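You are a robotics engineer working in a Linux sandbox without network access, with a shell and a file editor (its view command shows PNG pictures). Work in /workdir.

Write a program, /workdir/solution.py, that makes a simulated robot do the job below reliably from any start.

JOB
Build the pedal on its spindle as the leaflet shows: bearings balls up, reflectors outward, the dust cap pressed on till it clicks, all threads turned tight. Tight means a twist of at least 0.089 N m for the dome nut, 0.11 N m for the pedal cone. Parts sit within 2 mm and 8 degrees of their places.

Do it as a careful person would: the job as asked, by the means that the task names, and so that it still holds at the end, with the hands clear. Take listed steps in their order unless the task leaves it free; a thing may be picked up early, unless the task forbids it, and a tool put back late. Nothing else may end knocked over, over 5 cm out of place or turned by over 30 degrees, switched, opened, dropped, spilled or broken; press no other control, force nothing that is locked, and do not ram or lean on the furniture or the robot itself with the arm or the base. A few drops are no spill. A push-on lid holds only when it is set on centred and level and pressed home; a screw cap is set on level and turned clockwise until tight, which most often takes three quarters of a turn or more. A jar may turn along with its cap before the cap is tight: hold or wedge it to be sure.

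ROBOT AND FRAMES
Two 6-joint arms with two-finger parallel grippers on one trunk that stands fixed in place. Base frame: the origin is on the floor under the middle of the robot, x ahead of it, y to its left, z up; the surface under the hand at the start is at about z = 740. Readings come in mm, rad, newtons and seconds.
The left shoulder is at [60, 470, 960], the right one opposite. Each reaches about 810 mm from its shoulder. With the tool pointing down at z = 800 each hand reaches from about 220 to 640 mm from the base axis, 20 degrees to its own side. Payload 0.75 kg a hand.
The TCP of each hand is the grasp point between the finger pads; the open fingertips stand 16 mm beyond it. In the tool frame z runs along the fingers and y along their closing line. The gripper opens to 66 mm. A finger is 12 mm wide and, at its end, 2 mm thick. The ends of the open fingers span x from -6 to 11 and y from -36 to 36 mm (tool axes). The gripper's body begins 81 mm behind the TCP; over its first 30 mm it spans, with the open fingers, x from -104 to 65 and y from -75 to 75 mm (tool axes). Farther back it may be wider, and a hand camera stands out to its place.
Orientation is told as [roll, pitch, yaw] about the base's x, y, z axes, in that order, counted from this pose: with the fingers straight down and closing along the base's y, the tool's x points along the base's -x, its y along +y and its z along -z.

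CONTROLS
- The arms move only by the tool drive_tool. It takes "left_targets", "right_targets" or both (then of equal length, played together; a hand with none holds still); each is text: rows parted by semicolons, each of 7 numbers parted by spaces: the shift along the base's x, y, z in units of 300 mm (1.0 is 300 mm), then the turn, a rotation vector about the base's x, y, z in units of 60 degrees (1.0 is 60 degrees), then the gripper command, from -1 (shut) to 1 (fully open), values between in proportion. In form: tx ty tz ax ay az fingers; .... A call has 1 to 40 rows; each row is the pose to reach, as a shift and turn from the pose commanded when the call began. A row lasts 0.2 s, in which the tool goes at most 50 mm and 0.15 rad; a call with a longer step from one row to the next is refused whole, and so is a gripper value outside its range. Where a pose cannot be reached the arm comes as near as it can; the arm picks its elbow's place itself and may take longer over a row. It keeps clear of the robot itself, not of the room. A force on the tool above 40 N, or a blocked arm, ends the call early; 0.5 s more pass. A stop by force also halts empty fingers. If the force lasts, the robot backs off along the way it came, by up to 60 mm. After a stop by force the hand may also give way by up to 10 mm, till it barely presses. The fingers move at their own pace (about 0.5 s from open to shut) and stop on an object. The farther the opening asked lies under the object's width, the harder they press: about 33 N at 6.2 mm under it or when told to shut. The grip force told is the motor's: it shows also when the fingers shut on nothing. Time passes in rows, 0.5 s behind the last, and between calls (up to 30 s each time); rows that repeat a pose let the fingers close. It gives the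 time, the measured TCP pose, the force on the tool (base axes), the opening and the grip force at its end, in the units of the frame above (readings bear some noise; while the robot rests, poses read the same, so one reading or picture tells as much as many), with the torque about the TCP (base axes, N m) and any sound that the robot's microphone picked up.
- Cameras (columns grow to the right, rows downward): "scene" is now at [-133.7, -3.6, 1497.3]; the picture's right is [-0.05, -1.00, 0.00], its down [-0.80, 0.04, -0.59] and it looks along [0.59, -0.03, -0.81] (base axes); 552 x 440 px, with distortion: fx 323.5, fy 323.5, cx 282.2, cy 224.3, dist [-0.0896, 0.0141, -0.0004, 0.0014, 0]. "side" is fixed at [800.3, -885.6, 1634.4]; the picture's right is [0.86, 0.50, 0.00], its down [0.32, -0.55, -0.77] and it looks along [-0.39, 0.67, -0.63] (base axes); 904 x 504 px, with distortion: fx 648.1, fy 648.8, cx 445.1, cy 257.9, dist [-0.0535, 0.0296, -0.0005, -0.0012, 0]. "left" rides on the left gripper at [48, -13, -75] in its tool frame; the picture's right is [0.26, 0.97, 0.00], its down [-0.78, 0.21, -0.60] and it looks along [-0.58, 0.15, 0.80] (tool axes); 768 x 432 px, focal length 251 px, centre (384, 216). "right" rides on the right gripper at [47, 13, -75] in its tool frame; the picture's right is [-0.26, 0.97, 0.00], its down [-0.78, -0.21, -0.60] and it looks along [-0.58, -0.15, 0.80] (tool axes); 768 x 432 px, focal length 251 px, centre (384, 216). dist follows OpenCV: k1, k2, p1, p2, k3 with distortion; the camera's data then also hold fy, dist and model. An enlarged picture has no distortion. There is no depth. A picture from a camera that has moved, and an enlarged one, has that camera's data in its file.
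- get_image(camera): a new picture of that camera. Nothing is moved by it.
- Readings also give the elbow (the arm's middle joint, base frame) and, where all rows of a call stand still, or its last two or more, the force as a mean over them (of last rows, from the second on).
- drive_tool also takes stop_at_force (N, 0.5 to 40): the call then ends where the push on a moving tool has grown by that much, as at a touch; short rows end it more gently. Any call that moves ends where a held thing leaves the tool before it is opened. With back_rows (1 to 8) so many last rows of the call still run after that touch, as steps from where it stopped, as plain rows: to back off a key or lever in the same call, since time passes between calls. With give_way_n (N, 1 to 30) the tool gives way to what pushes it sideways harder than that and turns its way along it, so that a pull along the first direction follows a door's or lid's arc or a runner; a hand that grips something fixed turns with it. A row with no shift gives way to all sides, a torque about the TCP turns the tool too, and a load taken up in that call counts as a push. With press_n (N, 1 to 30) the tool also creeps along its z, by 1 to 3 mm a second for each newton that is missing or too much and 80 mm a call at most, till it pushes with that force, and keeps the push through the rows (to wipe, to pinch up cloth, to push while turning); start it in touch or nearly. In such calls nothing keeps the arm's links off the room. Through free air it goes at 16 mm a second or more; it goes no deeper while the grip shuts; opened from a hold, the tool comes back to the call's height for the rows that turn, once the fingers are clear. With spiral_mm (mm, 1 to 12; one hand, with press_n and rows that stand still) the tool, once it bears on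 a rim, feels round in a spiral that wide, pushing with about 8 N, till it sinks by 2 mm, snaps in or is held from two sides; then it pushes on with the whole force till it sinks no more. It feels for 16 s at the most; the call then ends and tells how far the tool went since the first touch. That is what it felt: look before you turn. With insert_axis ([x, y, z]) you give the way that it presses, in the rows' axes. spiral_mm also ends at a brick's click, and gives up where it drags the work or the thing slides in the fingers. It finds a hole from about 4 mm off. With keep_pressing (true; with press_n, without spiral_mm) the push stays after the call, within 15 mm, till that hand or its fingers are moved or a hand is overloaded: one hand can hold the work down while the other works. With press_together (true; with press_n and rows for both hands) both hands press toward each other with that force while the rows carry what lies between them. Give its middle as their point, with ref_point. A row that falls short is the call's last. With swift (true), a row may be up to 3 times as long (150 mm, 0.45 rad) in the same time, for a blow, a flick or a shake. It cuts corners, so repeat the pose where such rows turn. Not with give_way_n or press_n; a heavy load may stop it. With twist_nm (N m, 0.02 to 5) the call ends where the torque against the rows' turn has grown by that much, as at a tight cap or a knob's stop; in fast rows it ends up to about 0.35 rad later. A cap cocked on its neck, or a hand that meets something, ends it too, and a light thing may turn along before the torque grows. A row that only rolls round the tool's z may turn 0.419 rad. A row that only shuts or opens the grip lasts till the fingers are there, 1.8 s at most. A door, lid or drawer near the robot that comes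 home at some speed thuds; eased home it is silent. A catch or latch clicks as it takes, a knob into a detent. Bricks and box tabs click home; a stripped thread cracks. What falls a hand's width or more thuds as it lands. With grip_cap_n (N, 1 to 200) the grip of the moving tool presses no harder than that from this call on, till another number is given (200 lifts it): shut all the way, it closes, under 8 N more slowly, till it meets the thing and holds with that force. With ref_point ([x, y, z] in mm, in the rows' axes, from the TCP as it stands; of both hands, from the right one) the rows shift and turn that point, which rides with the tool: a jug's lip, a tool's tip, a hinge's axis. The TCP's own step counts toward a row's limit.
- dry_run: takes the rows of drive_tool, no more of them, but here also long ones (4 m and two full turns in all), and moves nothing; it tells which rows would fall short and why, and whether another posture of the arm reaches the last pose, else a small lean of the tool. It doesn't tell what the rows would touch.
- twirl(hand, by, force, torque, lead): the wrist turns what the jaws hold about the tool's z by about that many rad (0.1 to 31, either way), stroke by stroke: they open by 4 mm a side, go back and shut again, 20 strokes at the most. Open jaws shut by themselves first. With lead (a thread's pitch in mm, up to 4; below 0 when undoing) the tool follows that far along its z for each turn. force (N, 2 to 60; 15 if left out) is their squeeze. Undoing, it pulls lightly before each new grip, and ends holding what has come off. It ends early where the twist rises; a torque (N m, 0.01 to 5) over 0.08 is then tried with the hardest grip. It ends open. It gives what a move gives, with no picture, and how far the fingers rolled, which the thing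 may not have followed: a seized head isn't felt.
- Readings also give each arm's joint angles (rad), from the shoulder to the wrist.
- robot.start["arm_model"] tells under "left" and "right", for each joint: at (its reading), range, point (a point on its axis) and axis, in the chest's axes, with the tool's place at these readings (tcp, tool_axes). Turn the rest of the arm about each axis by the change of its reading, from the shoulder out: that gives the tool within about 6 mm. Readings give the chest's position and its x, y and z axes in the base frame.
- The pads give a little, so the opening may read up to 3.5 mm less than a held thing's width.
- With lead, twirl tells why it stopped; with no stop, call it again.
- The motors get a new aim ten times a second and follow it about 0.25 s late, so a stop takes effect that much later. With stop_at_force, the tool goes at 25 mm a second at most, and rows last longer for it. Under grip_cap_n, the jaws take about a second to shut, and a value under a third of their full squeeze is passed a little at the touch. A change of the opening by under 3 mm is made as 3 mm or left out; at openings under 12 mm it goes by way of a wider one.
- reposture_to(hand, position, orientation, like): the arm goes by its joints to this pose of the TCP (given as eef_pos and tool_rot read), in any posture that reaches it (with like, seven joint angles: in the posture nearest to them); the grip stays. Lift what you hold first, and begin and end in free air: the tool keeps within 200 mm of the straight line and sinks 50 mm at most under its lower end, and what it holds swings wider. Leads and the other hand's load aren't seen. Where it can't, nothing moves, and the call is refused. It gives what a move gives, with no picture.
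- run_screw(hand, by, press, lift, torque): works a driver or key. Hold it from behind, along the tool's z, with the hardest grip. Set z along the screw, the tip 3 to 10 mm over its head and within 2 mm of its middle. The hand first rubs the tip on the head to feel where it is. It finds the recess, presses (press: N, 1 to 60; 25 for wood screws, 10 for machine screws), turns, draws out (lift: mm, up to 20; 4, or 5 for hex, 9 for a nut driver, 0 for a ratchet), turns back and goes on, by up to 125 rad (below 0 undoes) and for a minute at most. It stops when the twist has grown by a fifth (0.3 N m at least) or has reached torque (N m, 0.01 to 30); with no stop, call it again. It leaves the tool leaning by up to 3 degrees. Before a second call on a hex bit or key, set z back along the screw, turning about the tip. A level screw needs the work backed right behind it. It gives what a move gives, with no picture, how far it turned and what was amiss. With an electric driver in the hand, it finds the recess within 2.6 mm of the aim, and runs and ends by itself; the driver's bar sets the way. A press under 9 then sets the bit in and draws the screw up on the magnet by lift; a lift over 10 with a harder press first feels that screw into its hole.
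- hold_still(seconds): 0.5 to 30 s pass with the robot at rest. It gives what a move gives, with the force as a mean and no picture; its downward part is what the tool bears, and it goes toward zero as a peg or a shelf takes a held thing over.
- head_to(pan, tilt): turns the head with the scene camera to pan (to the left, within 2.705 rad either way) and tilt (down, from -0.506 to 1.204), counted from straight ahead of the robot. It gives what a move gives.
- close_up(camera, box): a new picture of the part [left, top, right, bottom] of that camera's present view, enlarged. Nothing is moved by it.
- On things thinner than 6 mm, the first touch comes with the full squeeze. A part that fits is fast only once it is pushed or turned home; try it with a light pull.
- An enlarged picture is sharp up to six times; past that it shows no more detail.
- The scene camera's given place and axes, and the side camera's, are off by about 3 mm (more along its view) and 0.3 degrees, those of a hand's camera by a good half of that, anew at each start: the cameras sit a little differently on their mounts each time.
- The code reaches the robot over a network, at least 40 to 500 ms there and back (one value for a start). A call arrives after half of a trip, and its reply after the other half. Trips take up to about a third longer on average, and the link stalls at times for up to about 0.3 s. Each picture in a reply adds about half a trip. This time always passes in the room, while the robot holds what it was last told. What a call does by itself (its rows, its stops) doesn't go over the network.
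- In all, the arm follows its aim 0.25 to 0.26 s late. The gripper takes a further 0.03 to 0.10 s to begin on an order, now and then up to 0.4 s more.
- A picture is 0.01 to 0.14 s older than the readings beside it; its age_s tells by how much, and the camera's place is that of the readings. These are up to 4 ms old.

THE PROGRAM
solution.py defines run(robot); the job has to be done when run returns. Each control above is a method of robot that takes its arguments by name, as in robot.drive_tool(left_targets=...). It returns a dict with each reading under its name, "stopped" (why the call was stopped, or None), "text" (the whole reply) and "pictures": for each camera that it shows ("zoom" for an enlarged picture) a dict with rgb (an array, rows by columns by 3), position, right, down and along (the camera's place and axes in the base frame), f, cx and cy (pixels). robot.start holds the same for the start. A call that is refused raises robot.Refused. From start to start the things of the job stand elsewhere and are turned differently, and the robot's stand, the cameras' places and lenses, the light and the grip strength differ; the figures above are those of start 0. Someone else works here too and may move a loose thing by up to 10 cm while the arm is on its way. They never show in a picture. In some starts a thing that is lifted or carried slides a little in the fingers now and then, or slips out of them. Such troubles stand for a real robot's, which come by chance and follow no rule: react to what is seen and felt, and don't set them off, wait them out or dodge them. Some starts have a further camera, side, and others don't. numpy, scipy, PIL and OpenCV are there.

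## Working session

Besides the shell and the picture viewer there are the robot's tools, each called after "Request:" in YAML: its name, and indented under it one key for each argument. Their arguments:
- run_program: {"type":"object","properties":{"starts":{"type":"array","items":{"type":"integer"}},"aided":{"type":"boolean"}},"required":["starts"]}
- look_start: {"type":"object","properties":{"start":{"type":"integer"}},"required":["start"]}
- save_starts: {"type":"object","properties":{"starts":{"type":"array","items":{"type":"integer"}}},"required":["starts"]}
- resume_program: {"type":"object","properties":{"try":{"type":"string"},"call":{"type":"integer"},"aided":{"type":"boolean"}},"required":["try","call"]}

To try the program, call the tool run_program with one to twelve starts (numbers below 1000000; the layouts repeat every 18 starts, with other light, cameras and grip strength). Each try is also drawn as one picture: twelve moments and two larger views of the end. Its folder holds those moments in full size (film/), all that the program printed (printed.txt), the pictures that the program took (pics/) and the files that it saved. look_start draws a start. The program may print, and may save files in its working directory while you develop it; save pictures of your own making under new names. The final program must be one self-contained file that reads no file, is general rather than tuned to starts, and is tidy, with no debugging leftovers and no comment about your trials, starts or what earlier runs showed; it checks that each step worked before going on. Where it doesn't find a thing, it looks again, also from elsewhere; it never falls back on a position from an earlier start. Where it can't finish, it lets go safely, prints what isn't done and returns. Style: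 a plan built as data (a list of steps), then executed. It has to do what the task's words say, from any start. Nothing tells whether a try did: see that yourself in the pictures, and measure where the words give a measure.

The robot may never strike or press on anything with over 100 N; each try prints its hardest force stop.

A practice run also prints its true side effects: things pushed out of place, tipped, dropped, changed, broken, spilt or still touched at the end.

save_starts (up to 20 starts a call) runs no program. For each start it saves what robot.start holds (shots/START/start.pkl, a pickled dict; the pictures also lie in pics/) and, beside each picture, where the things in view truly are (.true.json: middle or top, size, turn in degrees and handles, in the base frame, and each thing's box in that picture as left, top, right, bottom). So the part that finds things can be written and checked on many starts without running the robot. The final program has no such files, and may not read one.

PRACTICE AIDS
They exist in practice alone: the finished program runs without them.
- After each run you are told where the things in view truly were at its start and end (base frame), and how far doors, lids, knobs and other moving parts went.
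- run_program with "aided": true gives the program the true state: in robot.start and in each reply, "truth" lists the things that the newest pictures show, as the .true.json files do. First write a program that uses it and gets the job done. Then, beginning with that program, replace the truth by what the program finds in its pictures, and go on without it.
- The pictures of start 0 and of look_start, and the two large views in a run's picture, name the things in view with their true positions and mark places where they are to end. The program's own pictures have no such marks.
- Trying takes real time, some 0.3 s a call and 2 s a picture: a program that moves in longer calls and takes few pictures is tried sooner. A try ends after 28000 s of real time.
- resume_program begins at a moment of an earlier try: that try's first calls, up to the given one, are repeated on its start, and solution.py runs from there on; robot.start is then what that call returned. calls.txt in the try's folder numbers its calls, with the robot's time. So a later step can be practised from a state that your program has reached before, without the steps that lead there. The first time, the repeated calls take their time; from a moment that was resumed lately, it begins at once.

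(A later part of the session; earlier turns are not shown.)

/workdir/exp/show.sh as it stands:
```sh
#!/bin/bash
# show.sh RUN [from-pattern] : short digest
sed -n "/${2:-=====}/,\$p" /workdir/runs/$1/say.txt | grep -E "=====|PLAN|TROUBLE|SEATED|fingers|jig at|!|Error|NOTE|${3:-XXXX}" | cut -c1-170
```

Request:
run_program:
  starts: [0,8,10]
  aided: true

```text
start 0: the program ran to its end; ended at 553 s after 547 calls; force stops 0; side effects: none; picture: runs/028_start0/film.png
truly, at the start (base frame, mm): pedal spindle middle [371.0, -68.0, 805.0], turned -86.0 degrees; blue seal middle [313.0, -188.0, 758.0], turned -95.0 degrees; pedal bearing middle [308.0, -245.0, 760.0], turned -95.0 degrees; studded end plate middle [484.0, 87.0, 789.0], turned -7.0 degrees; pedal barrel middle [431.0, 136.0, 782.0], turned 151.0 degrees; rubber tread block middle [378.0, 132.0, 782.0], turned 58.0 degrees; amber reflector middle [418.0, -334.0, 779.0], turned -95.0 degrees; rubber tread block middle [484.0, 163.0, 782.0], turned -27.0 degrees; amber reflector middle [413.0, -382.0, 779.0], turned -95.0 degrees; outer end plate middle [379.0, 280.0, 762.0], turned -99.0 degrees; pedal washer middle [303.0, -305.0, 759.0], turned -95.0 degrees; pedal washer middle [298.0, -359.0, 759.0], turned -95.0 degrees; pedal bearing middle [362.0, -305.0, 760.0], turned -95.0 degrees; dome nut middle [369.0, -272.0, 756.0], turned -50.0 degrees; dome nut middle [376.0, -228.0, 756.0], turned -180.0 degrees; pedal cone middle [358.0, -175.0, 753.0], turned 104.0 degrees
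truly, at the end (base frame, mm): pedal spindle middle [327.0, -29.0, 805.0], turned -85.0 degrees; blue seal middle [327.0, -29.0, 775.0], turned -120.0 degrees; pedal bearing middle [327.0, -29.0, 780.0], turned -90.0 degrees; studded end plate middle [327.0, -29.0, 823.0], turned -84.0 degrees; pedal barrel middle [327.0, -29.0, 818.0], turned 120.0 degrees; rubber tread block middle [331.0, -62.0, 818.0], turned -84.0 degrees; amber reflector middle [332.0, -70.0, 821.0], turned -84.0 degrees; rubber tread block middle [324.0, 5.0, 819.0], turned 98.0 degrees; amber reflector middle [413.0, -382.0, 779.0], turned -95.0 degrees; outer end plate middle [379.0, 280.0, 762.0], turned -99.0 degrees; pedal washer middle [303.0, -305.0, 759.0], turned -95.0 degrees; pedal washer middle [298.0, -359.0, 759.0], turned -95.0 degrees; pedal bearing middle [362.0, -305.0, 760.0], turned -95.0 degrees; dome nut middle [369.0, -272.0, 756.0], turned -50.0 degrees; dome nut middle [376.0, -228.0, 756.0], turned 180.0 degrees; pedal cone middle [358.0, -175.0, 753.0], turned 104.0 degrees

start 8: the program ran to its end; ended at 109 s after 103 calls; force stops 1, the hardest at 40 N; side effects: none; picture: runs/028_start8/film.png
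truly, at the start (base frame, mm): pedal spindle middle [393.0, 23.0, 805.0], turned -101.0 degrees; blue seal middle [335.0, -134.0, 758.0], turned -92.0 degrees; pedal bearing middle [333.0, -191.0, 760.0], turned -92.0 degrees; studded end plate middle [523.0, 278.0, 786.0], turned 175.0 degrees; pedal barrel middle [418.0, 232.0, 782.0], turned 46.0 degrees; rubber tread block middle [438.0, 171.0, 782.0], turned 5.0 degrees; amber reflector middle [448.0, -274.0, 779.0], turned -92.0 degrees; rubber tread block middle [393.0, 159.0, 782.0], turned 126.0 degrees; amber reflector middle [447.0, -322.0, 779.0], turned -92.0 degrees; outer end plate middle [356.0, 318.0, 762.0], turned -91.0 degrees; pedal washer middle [332.0, -251.0, 759.0], turned -92.0 degrees; pedal washer middle [330.0, -306.0, 759.0], turned -92.0 degrees; pedal bearing middle [391.0, -248.0, 760.0], turned -92.0 degrees; dome nut middle [395.0, -196.0, 756.0], turned -52.0 degrees; dome nut middle [437.0, -137.0, 756.0], turned -90.0 degrees; pedal cone middle [497.0, -366.0, 744.0], turned 104.0 degrees
truly, at the end (base frame, mm): pedal spindle middle [305.0, 16.0, 805.0], turned -107.0 degrees; blue seal middle [305.0, 16.0, 784.0], turned 2.0 degrees; pedal bearing middle [333.0, -191.0, 760.0], turned -92.0 degrees; studded end plate middle [523.0, 278.0, 786.0], turned 175.0 degrees; pedal barrel middle [418.0, 232.0, 782.0], turned 46.0 degrees; rubber tread block middle [438.0, 171.0, 782.0], turned 5.0 degrees; amber reflector middle [448.0, -274.0, 779.0], turned -92.0 degrees; rubber tread block middle [393.0, 159.0, 782.0], turned 126.0 degrees; amber reflector middle [447.0, -322.0, 779.0], turned -92.0 degrees; outer end plate middle [356.0, 318.0, 762.0], turned -91.0 degrees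; pedal washer middle [332.0, -251.0, 759.0], turned -92.0 degrees; pedal washer middle [330.0, -306.0, 759.0], turned -92.0 degrees; pedal bearing middle [391.0, -248.0, 760.0], turned -92.0 degrees; dome nut middle [395.0, -196.0, 756.0], turned -52.0 degrees; dome nut middle [437.0, -137.0, 756.0], turned -90.0 degrees; pedal cone middle [497.0, -366.0, 744.0], turned 104.0 degrees

start 10: the program ran to its end; ended at 177 s after 138 calls; force stops 1, the hardest at 40 N; side effects: none; picture: runs/028_start10/film.png
truly, at the start (base frame, mm): pedal spindle middle [436.0, 25.0, 805.0], turned -171.0 degrees; blue seal middle [356.0, -117.0, 758.0], turned -90.0 degrees; pedal bearing middle [356.0, -174.0, 760.0], turned -90.0 degrees; studded end plate middle [526.0, 374.0, 788.0], turned -23.0 degrees; pedal barrel middle [452.0, 294.0, 782.0], turned 147.0 degrees; rubber tread block middle [378.0, 271.0, 782.0], turned 97.0 degrees; amber reflector middle [473.0, -254.0, 779.0], turned -90.0 degrees; rubber tread block middle [429.0, 225.0, 782.0], turned 36.0 degrees; amber reflector middle [473.0, -302.0, 779.0], turned -90.0 degrees; outer end plate middle [368.0, 360.0, 762.0], turned -83.0 degrees; pedal washer middle [356.0, -234.0, 759.0], turned -90.0 degrees; pedal washer middle [356.0, -289.0, 759.0], turned -90.0 degrees; pedal bearing middle [415.0, -229.0, 760.0], turned -90.0 degrees; dome nut middle [462.0, -111.0, 756.0], turned -48.0 degrees; dome nut middle [415.0, -167.0, 756.0], turned -90.0 degrees; pedal cone middle [426.0, -297.0, 753.0], turned 16.0 degrees
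truly, at the end (base frame, mm): pedal spindle middle [330.0, -13.0, 805.0], turned -172.0 degrees; blue seal middle [329.0, -13.0, 788.0], turned -167.0 degrees; pedal bearing middle [356.0, -174.0, 760.0], turned -90.0 degrees; studded end plate middle [526.0, 374.0, 788.0], turned -23.0 degrees; pedal barrel middle [452.0, 294.0, 782.0], turned 147.0 degrees; rubber tread block middle [378.0, 271.0, 782.0], turned 97.0 degrees; amber reflector middle [473.0, -254.0, 779.0], turned -90.0 degrees; rubber tread block middle [429.0, 225.0, 782.0], turned 36.0 degrees; amber reflector middle [473.0, -302.0, 779.0], turned -90.0 degrees; outer end plate middle [368.0, 360.0, 762.0], turned -83.0 degrees; pedal washer middle [356.0, -234.0, 759.0], turned -90.0 degrees; pedal washer middle [356.0, -289.0, 759.0], turned -90.0 degrees; pedal bearing middle [415.0, -229.0, 760.0], turned -90.0 degrees; dome nut middle [462.0, -111.0, 756.0], turned -48.0 degrees; dome nut middle [415.0, -167.0, 756.0], turned -90.0 degrees; pedal cone middle [426.0, -297.0, 753.0], turned 16.0 degrees
```

```bash
cd /workdir && for r in 8 10; do grep PLAN runs/028_start$r/say.txt | tail -1; grep -vE "^ |look|inhand" runs/028_start$r/say.txt | tail -21 | cut -c1-150; echo; done; exp/show.sh 028_start0 "===== 0" "push|TRUE.*xx" | cut -c1-130
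```

```text
[34] PLAN seal: right w24.0 pitch30 pick lean30 az-17 put lean30 az88 at [307 11 774] final=True cost 4.6 cpu 0.5
[76]   glide [-0.7 1.0 0.1 0.1 0.3 -0.2] F [-1 0 -8] 32.0
[80]   settle 2 [0.5 0.7 1.8 0.4 0.5 -0.0]
[81]   fingers 13.5 -> 13.0 0.0N [0.4 0.3 0.2 0.1 -0.2 -0.1]
[82]   glide [-0.5 0.1 0.5 -0.1 0.1 -0.0] F [-4 -3 6] 13.0 push 0 z 111.6
[84]   glide [-0.6 -0.8 -1.8 -0.1 0.1 0.1] F [0 -0 10] 13.0 push 0 z 104.4
[86]   glide [-1.4 -4.0 -7.9 -1.3 0.4 0.2] F [1 3 12] 13.3 push 1 z 103.3
[88]   glide [-0.3 -4.5 -8.1 -1.4 0.3 0.4] F [3 8 17] 13.0 push 6 z 102.2
[90]   glide [1.2 -4.9 -8.6 -1.4 0.1 0.9] F [-0 4 20] 13.0 push 11 z 101.6
[92]   glide [1.4 -4.2 -8.8 -0.9 0.5 -0.0] F [-9 -6 21] 13.0 push 16 z 101.3
[94]   glide [2.6 -3.5 -7.7 -1.2 0.1 -0.1] F [6 13 28] 13.5 push 21 z 99.9
[96]   glide [2.6 0.7 -0.6 -0.2 -0.6 0.2] F [-4 -2 28] 13.8 push 26 z 91.4
[98]   ! drive_tool stopped in row 4 (right hand): the force on the tool passed its limit at 40 N (the readings are from after the stop); the commande
[98]   glide [2.3 0.7 -5.0 -0.2 -0.5 0.1] F [1 1 0] 13.0 push 26 z 87.4
[99]   NOTE pushed [2.3 0.7 -48.2 -0.2 -0.5 0.1] [1 1 0]
[100]   glide [0.8 0.4 4.1 0.4 -0.1 0.2] F [1 0 5] 32.0
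[101]   glide [1.0 0.7 3.2 0.5 -0.2 -0.1] F [6 12 -8] 32.0
[103]   refit seal 0.29 [0.8 -0.3 -2.0 -0.4 -0.2 -0.0]
[103] TROUBLE the seal is not in its seat
[103] Traceback (most recent call last):
<run_path>.Trouble: the seal is not in its seat


[56] PLAN seal: right w24.0 pitch30 pick lean30 az106 put lean30 az23 at [334 -7 774] final=True cost 4.6 cpu 0.5
[112]   fingers 13.5 -> 13.6 0.1N [-0.1 0.0 -0.1 -0.1 0.1 -0.1]
[113]   glide [0.3 -0.3 -3.8 -0.4 0.3 -0.2] F [1 1 9] 13.6 push 0 z 93.9
[115]   glide [-3.1 -1.8 -7.4 -1.0 0.7 -0.0] F [-3 -9 10] 13.6 push 2 z 92.3
[117]   glide [-2.9 -2.1 -8.5 -0.8 0.8 -0.4] F [3 6 14] 13.6 push 7 z 91.7
[119]   glide [-3.0 -1.1 -8.6 -0.7 0.8 -0.2] F [0 -5 19] 13.8 push 12 z 91.2
[121]   glide [-2.9 -1.0 -8.6 -0.7 0.8 -0.2] F [2 4 24] 13.8 push 17 z 90.7
[123]   glide [-2.8 -0.7 -8.4 -0.7 0.8 -0.2] F [1 -4 26] 13.8 push 22 z 90.0
[125]   glide [-2.7 -0.6 -8.3 -0.6 0.9 -0.4] F [4 7 30] 13.8 push 27 z 89.2
[127]   glide [1.6 2.4 2.0 0.3 -0.0 0.2] F [2 5 26] 14.3 push 27 z 78.1
[129]   glide [1.8 2.2 -4.0 0.2 -0.0 -0.0] F [-4 -5 32] 14.3 push 25 z 73.2
[131]   glide [2.6 2.5 -0.4 0.1 -0.2 0.3] F [-2 -2 27] 13.9 push 27 z 64.6
[133]   ! drive_tool stopped in row 4 (right hand): the force on the tool passed its limit at 40 N (the readings are from after the stop); the command
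[133]   glide [2.5 2.6 -4.1 -0.0 0.0 0.2] F [1 6 2] 13.9 push 27 z 59.7
[134]   NOTE pushed [2.5 2.6 -20.5 -0.0 0.0 0.2] [1 6 2]
[135]   glide [0.2 1.0 2.7 -0.2 -0.1 -0.1] F [-6 -9 4] 31.6
[136]   glide [0.9 0.2 3.9 0.6 -0.5 0.3] F [5 13 -8] 31.6
[138]   refit seal 0.28 [0.0 -0.8 -2.3 -0.2 0.3 0.0]
[138] TROUBLE the seal is not in its seat
[138] Traceback (most recent call last):
<run_path>.Trouble: the seal is not in its seat


[39] ===== 0  real 79 cpu 23
[39] PLAN seal: right w24.0 pitch30 pick lean30 az115 put lean30 az95 at [327 -27 774] final=True cost 4.7 cpu 0.5
[51]   fingers 15.0 -> 22.3 32.4N [0.1 0.2 0.1 0.2 -0.2 0.3]
[92]   fingers 32.0 -> 32.2 0.1N [0.2 -1.6 -1.6 -0.4 -0.1 -0.1]
[98]   fingers 13.5 -> 13.0 0.0N [-0.0 0.3 0.3 0.1 0.0 0.0]
[99]   glide [-0.2 -1.4 -4.9 -0.5 0.2 -0.1] F [-2 -3 13] 13.3 push 0 z 43.8
[101]   glide [-0.0 -0.5 -2.2 -0.3 -0.2 0.0] F [-7 -9 16] 13.3 push 5 z 40.4
[103]   glide [-0.1 -0.5 -2.1 -0.1 -0.1 -0.0] F [-5 -8 16] 13.3 push 8 z 40.3
[105]   glide [-0.3 -0.4 -2.1 -0.4 -0.1 0.1] F [6 6 18] 13.3 push 11 z 40.3
[107]   glide [-0.3 -0.4 -2.1 -0.4 -0.1 0.1] F [-4 -4 21] 13.3 push 14 z 40.3
[109]   glide [-0.2 -0.3 -2.1 -0.4 -0.2 0.2] F [-2 -4 24] 13.3 push 18 z 40.3
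[111]   glide [-0.4 -0.3 -2.1 -0.3 -0.1 0.3] F [-0 -3 27] 13.3 push 21 z 40.3
[113]   glide [-0.4 -0.3 -2.1 -0.3 -0.1 0.3] F [5 1 29] 13.3 push 24 z 40.3
[115]   glide [-0.5 -0.3 -2.0 -0.3 -0.1 0.3] F [2 1 33] 13.3 push 27 z 40.2
[117]   glide [-0.5 -0.2 -2.0 -0.3 -0.1 0.3] F [6 4 33] 13.3 push 27 z 40.2
[118]   NOTE pushed [-0.5 -0.2 -1.0 -0.3 -0.1 0.3] [6 4 33]
[122]   SEATED seal TRUE [0 0 36] tilt 0 yaw -35
[122] ===== 1  real 206 cpu 28
[122] PLAN bearing: right w20.9 pitch0 pick lean-0 az40 put lean0 az50 at [327 -27 777] final=True cost 1.5 cpu 0.3
[134]   fingers 11.9 -> 19.2 33.2N [-0.1 0.1 -0.1 0.0 0.0 0.0]
[171]   fingers 28.9 -> 29.1 0.1N [-0.4 -0.2 0.2 -0.2 -0.1 -0.0]
[177]   fingers 13.0 -> 13.0 0.0N [0.4 0.5 0.7 0.1 -0.1 -0.0]
[178]   glide [-0.7 -0.5 -4.9 -0.3 0.3 0.1] F [2 2 12] 13.0 push 0 z 115.7
[180]   glide [-0.8 -0.4 -8.7 -0.7 0.4 -0.0] F [-0 -1 19] 13.0 push 3 z 115.4
[182]   glide [-0.8 -0.5 -8.9 -0.5 0.6 -0.1] F [-4 -7 20] 13.0 push 8 z 115.3
[184]   glide [-0.6 -0.2 -6.6 -0.5 0.4 -0.1] F [-7 -10 21] 13.0 push 13 z 112.9
[186]   glide [-0.5 0.3 -2.0 -0.3 0.3 0.1] F [-1 -2 22] 13.0 push 17 z 105.9
[188]   glide [-0.4 0.5 -1.3 -0.3 0.4 -0.1] F [4 4 23] 13.0 push 18 z 98.2
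[190]   glide [-0.7 0.2 -1.1 -0.1 0.3 0.1] F [1 -0 22] 13.0 push 19 z 90.3
[192]   glide [-0.5 0.8 -1.3 -0.2 0.4 0.0] F [4 6 24] 13.0 push 19 z 82.6
[194]   glide [-0.7 0.8 1.1 0.0 0.2 -0.0] F [-2 -2 20] 13.0 push 20 z 72.4
[196]   glide [-0.6 0.7 -2.6 -0.1 0.3 -0.0] F [4 5 24] 13.0 push 19 z 66.1
[198]   glide [-0.7 0.5 0.5 0.2 0.2 -0.1] F [-1 -4 21] 13.0 push 20 z 56.6
[200]   glide [-0.7 0.9 -1.2 -0.1 0.3 -0.1] F [4 6 23] 13.0 push 20 z 48.7
[202]   glide [-0.6 0.6 -1.8 0.1 0.4 -0.0] F [-0 -3 24] 13.0 push 20 z 42.7
[204]   glide [-0.8 0.7 -1.7 -0.0 0.3 0.0] F [-1 -2 28] 13.0 push 27 z 42.5
[205]   NOTE pushed [-0.8 0.7 -0.7 -0.0 0.3 0.0] [-1 -2 28]
[209]   SEATED bearing TRUE [0 0 40] tilt 0 yaw -5
[209] ===== 2  real 323 cpu 32
[209] PLAN studded plate: left w31.4 pitch0 pick lean-0 az-7 put lean0 az-85 at [327 -27 782] final=True cost 3.5 cpu 0.0
[226]   fingers 22.4 -> 30.4 28.4N [-0.1 -0.0 0.2 -0.1 -0.1 -0.0]
[283]   fingers 39.4 -> 39.4 0.0N [0.2 0.5 1.1 0.1 0.0 -0.1]
[289]   fingers 16.0 -> 15.5 0.0N [-0.1 0.5 -0.8 0.0 0.0 -0.0]
[290]   glide [0.5 -1.6 -1.7 -0.3 -0.2 0.1] F [-4 8 8] 15.2 push 0 z 45.7
[292]   glide [0.1 -1.0 -1.5 -0.3 0.1 -0.2] F [5 -7 22] 15.5 push 11 z 45.6
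[293]   NOTE pushed [0.1 -1.0 -0.5 -0.3 0.1 -0.2] [5 -7 22]
[297]   SEATED studded plate TRUE [1 -1 83] tilt 0 yaw 0
[297] ===== 3  real 430 cpu 38
[297] PLAN barrel: left w17.9 pitch10 pick lean10 az-45 put lean10 az-70 at [327 -27 785] final=True cost 0.6 cpu 0.1
[307]   fingers 14.4 -> 17.1 13.2N [0.1 0.3 -0.4 0.2 -0.2 0.0]
[335]   fingers 25.9 -> 26.4 0.2N [-0.0 -0.2 -0.1 -0.1 -0.0 0.0]
[341]   fingers 13.0 -> 13.3 0.0N [0.6 -0.8 0.5 -0.2 -0.2 -0.1]
[342]   glide [0.2 1.7 -1.3 0.2 0.3 0.2] F [9 -17 13] 13.3 push 0 z 112.2
[344]   glide [0.7 0.4 -1.3 0.3 -0.0 0.1] F [13 -23 15] 13.3 push 11 z 112.2
[345]   NOTE pushed [0.7 0.5 -0.3 0.3 -0.0 0.1] [13 -23 15]
[349]   SEATED barrel TRUE [0 0 78] tilt 0 yaw -150
[349] ===== 4  real 494 cpu 41
[349] PLAN tread block: left w24.0 pitch20 pick lean20 az58 put lean20 az-85 at [330 -59 785] final=True cost 1.8 cpu 0.0
[360]   fingers 20.5 -> 23.2 12.6N [-0.2 0.2 -0.4 0.1 0.1 -0.0]
[392]   fingers 32.0 -> 32.2 0.0N [-0.1 -0.5 -0.5 -0.2 -0.0 0.1]
[399]   fingers 14.0 -> 14.3 0.1N [-0.3 -0.1 0.1 -0.0 0.0 -0.0]
[400]   glide [-0.0 -0.7 -1.1 0.4 0.2 0.2] F [2 -5 7] 14.3 push 0 z 112.8
[402]   glide [0.4 -1.0 0.4 0.1 0.2 0.2] F [-6 10 11] 14.3 push 10 z 111.4
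[403]   NOTE pushed [0.4 -1.0 1.4 0.1 0.2 0.2] [-6 10 11]
[407]   SEATED tread block TRUE [4 -33 78] tilt 0 yaw 2
[407] ===== 5  real 593 cpu 44
[407] PLAN tread block: left w24.0 pitch0 pick lean-0 az-25 put lean0 az95 at [324 5 785] final=True cost 1.4 cpu 0.0
[418]   fingers 20.5 -> 22.9 12.0N [-0.3 0.1 -0.2 -0.0 0.1 0.0]
[444]   fingers 32.0 -> 31.9 0.1N [0.6 -0.8 -0.1 -0.2 -0.2 0.1]
[450]   fingers 14.0 -> 13.9 0.0N [-0.4 -0.4 -0.0 -0.0 0.0 0.0]
[451]   glide [0.1 0.1 1.8 -0.1 0.0 0.0] F [2 -4 5] 13.9 push 0 z 173.5
[453]   glide [-0.6 -1.0 0.9 0.0 -0.1 0.1] F [2 -5 6] 13.9 push 0 z 163.6
[455]   glide [0.0 -0.2 1.6 -0.2 0.2 -0.3] F [2 -3 5] 13.9 push 0 z 153.0
[457]   glide [-0.2 -0.1 2.5 -0.1 0.1 -0.2] F [2 -5 5] 13.9 push 0 z 141.5
[459]   glide [0.1 -0.5 1.6 -0.1 0.1 -0.1] F [4 -5 6] 13.9 push 0 z 131.0
[461]   glide [0.3 -0.5 1.1 -0.1 0.1 -0.1] F [2 -4 5] 13.9 push 0 z 120.9
[463]   glide [0.6 -0.4 1.6 0.1 0.1 0.0] F [2 -5 7] 13.9 push 0 z 110.3
[465]   glide [0.3 -0.7 0.9 -0.0 -0.1 -0.0] F [-11 17 8] 13.9 push 8 z 109.2
[466]   NOTE pushed [0.3 -0.7 1.9 -0.0 -0.1 -0.0] [-11 17 8]
[470]   SEATED tread block TRUE [-2 33 78] tilt 0 yaw -177
[470] ===== 6  real 666 cpu 48
[470] PLAN reflector: right w12.7 pitch0 pick lean-0 az83 put lean0 az95 at [331 -68 788] final=True cost 0.2 cpu 0.0
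[485]   fingers 9.2 -> 12.1 17.4N [0.2 0.4 -0.4 -0.0 0.0 0.1]
[518]   fingers 20.7 -> 21.1 0.0N [0.3 -0.5 -0.6 -0.0 0.0 0.0]
[525]   fingers 3.0 -> 2.2 0.0N [0.0 0.0 0.0 0.0 0.0 0.0]
[526]   glide [-0.2 -0.1 0.5 -0.2 0.1 0.2] F [1 3 6] 2.2 push 0 z 121.9
[528]   glide [-1.1 0.1 -1.7 0.0 0.2 -0.2] F [2 0 7] 2.2 push 0 z 114.7
[530]   glide [-2.1 -0.2 -5.6 -0.3 0.4 0.0] F [5 4 19] 2.5 push 1 z 112.6
[532]   glide [-1.9 0.2 -5.5 -0.3 0.2 0.1] F [5 4 22] 2.5 push 6 z 112.4
[534]   glide [-1.0 0.9 -5.0 -0.3 0.3 0.2] F [7 5 25] 2.5 push 12 z 112.0
[536]   glide [-0.9 0.9 -5.0 -0.4 0.3 -0.1] F [-6 -12 23] 2.5 push 17 z 111.9
[538]   glide [-0.8 1.1 -5.0 -0.3 0.3 -0.1] F [-1 -3 27] 2.2 push 22 z 111.9
[540]   glide [-0.7 1.9 -3.7 0.0 0.2 0.1] F [-9 -15 28] 3.1 push 27 z 110.7
[542]   glide [-0.8 1.8 -3.6 -0.1 0.1 0.0] F [-1 -4 33] 3.1 push 27 z 110.6
[543]   NOTE pushed [-0.8 1.7 -2.6 -0.1 0.1 0.0] [-1 -4 33]
[547] TROUBLE the reflector is not in its seat
```

```bash
cd /workdir && f(){ awk -F'[][]' -v a=$2 -v b=$3 '$2+0>=a && $2+0<=b' runs/$1/say.txt | grep -vE "^ |look|inhand|refit" | cut -c1-140; echo; }; f 028_start8 62 76; f 028_start10 92 107; f 028_start0 430 445; for r in 8 10; do sed -n '/===== 0 /,/===== 1/p' runs/023_start$r/say.txt | grep -E "glide|>>" | tail -14 | cut -c1-120; echo; done
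```

```text
[62]   glide [-0.4 -0.1 -1.7 0.0 -0.0 -0.1] F [-6 -11 4] 22.1
[67]   settle 5 [-0.4 -0.0 -1.0 0.1 -0.2 -0.0]
[69]   >> off seat [0.7 0.5 85.7 -0.1 0.4 0.2] gates [95.3, 81.8] TRUE [0 1 121] tilt 0 yaw 119
[69]   settle 0 [-0.4 -0.0 -0.9 0.3 -0.6 -0.2]
[73]   >> off seat [0.2 0.2 79.3 -1.0 0.5 0.3] gates [95.3, 81.8] TRUE [0 1 114] tilt 0 yaw 119
[74]   glide [-0.4 -1.2 -9.2 -0.4 -0.1 0.1] F [-3 -8 21] 22.1
[75]   fingers 32.0 -> 32.0 0.1N [-0.6 -1.0 -0.6 0.0 -0.0 0.0]
[76]   glide [-0.7 1.0 0.1 0.1 0.3 -0.2] F [-1 0 -8] 32.0

[92]   >> off seat [-0.0 0.1 84.8 0.3 0.1 -0.1] gates [95.3, 81.8] TRUE [0 0 120] tilt 1 yaw 2
[93]   settle 1 [0.1 0.4 -0.1 0.1 -0.1 0.2]
[95]   >> off seat [0.1 0.3 85.1 0.3 -0.1 -0.1] gates [95.3, 81.8] TRUE [0 0 120] tilt 0 yaw 3
[95]   settle 0 [0.1 0.2 -0.3 -0.0 -0.0 0.1]
[99]   >> off seat [-0.1 -0.0 77.1 -0.2 -0.0 -0.3] gates [95.3, 81.8] TRUE [0 0 112] tilt 1 yaw 2
[100]   glide [0.1 -0.0 -2.2 -0.2 0.2 0.3] F [-1 1 10] 22.6
[101]   glide [-0.2 -0.2 -3.6 -0.4 0.2 0.3] F [-3 -4 13] 22.6
[102]   glide [0.0 -0.1 -2.9 -0.4 0.4 0.2] F [-1 1 10] 22.6
[103]   glide [-0.3 -0.4 -9.6 -0.4 0.5 0.0] F [-12 -15 19] 22.6
[104]   fingers 32.0 -> 32.6 0.0N [-0.2 0.2 -0.4 0.0 -0.1 -0.0]
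[105]   glide [0.2 0.6 1.1 0.3 -0.0 -0.1] F [-0 -1 -9] 32.6

[433]   settle 9 [-0.4 0.1 0.7 -0.1 -0.2 -0.2]
[435]   >> off seat [0.6 -0.8 79.6 -0.2 -0.0 0.4] gates [77.6] TRUE [-2 33 159] tilt 0 yaw -178
[436]   settle 1 [0.1 0.4 -0.2 0.1 -0.2 -0.2]
[438]   >> off seat [0.4 -0.2 81.1 -0.2 0.1 0.1] gates [77.6] TRUE [-3 33 161] tilt 0 yaw -178
[438]   settle 0 [-0.1 -0.3 -0.5 -0.1 -0.2 -0.1]
[442]   >> off seat [-0.8 -0.5 68.0 0.3 0.6 0.2] gates [77.6] TRUE [-3 33 147] tilt 1 yaw -178
[443]   glide [-0.6 0.3 -9.4 0.6 0.3 -0.1] F [12 -17 6] 22.9
[444]   fingers 32.0 -> 31.9 0.1N [0.6 -0.8 -0.1 -0.2 -0.2 0.1]
[445]   glide [-0.3 0.3 -1.3 0.3 0.1 -0.0] F [-2 2 -9] 31.9

[84]   glide [0.1 1.1 2.5 0.3 0.0 0.2] F [0 2 -11] 22.1
[86]   >> off seat [0.0 -0.2 60.3 -0.3 0.1 0.1] gates [95.3, 81.8] TRUE [0 -1 96] tilt 1 yaw 120
[87]   glide [-0.1 -1.0 -3.8 -0.2 0.0 -0.0] F [-2 -1 10] 22.1
[88]   glide [0.5 0.9 2.0 0.2 0.0 -0.4] F [6 8 -9] 22.1
[90]   >> off seat [-0.1 -0.0 51.7 -0.2 0.0 0.4] gates [95.3, 81.8] TRUE [0 0 87] tilt 1 yaw 120
[91]   glide [0.1 -1.2 -3.7 -0.4 0.2 -0.0] F [0 -5 11] 22.1
[92]   glide [0.1 1.2 2.1 0.4 0.1 0.1] F [2 3 -11] 22.1
[94]   >> off seat [-0.1 -0.1 43.4 -0.2 -0.5 -0.1] gates [95.3, 81.8] TRUE [0 -1 79] tilt 1 yaw 120
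[95]   glide [0.1 -1.1 -2.3 -0.1 0.2 0.1] F [-1 -1 8] 22.1
[96]   glide [0.4 -0.3 -0.8 0.0 -0.1 0.3] F [-6 -6 7] 22.1
[97]   glide [0.6 -0.7 -0.8 -0.0 -0.1 0.1] F [-4 -5 7] 22.1
[99]   >> off seat [0.2 0.2 9.8 0.1 0.0 -0.2] gates [95.3, 81.8] TRUE [0 0 45] tilt 1 yaw 120
[100]   glide [-0.2 -0.8 -2.5 -0.3 -0.4 0.3] F [-8 -15 12] 22.1
[102]   glide [-0.5 -0.2 -0.2 0.0 0.4 -0.1] F [7 12 -8] 32.0

[102]   >> off seat [0.1 0.6 86.7 -0.1 -1.1 0.0] gates [95.3, 81.8] TRUE [1 1 122] tilt 1 yaw -2
[105]   >> off seat [0.0 0.5 85.0 0.2 0.1 -0.0] gates [95.3, 81.8] TRUE [1 1 120] tilt 0 yaw -3
[108]   >> off seat [-0.4 -0.1 77.0 -0.7 0.3 -0.2] gates [95.3, 81.8] TRUE [0 0 112] tilt 1 yaw -3
[109]   glide [0.1 -0.4 -2.3 0.1 0.0 -0.2] F [-1 1 10] 22.8
[110]   glide [-0.1 -0.4 -3.4 0.1 0.1 0.1] F [-5 -4 15] 22.8
[111]   glide [0.4 0.5 3.1 0.0 -0.2 0.2] F [5 5 -9] 22.8
[113]   >> off seat [-0.4 0.1 56.4 -0.2 0.5 -0.4] gates [95.3, 81.8] TRUE [0 0 91] tilt 1 yaw -3
[114]   glide [0.5 -0.9 -1.2 0.0 -0.1 -0.1] F [-0 -1 9] 22.8
[115]   glide [0.1 -0.7 -0.2 0.2 -0.1 -0.1] F [-0 -0 10] 22.8
[116]   glide [0.3 -0.8 0.4 0.1 0.1 -0.1] F [-0 2 8] 22.8
[117]   glide [0.3 -0.8 -0.4 -0.1 0.2 0.0] F [0 3 9] 22.8
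[119]   >> off seat [-0.1 0.2 9.5 -0.1 -0.2 -0.0] gates [95.3, 81.8] TRUE [0 1 44] tilt 0 yaw -2
[120]   glide [0.5 0.3 -2.3 0.0 0.2 -0.1] F [-6 -9 12] 22.8
[122]   glide [1.0 -0.7 0.3 0.2 -0.5 0.3] F [5 14 -7] 31.8
```

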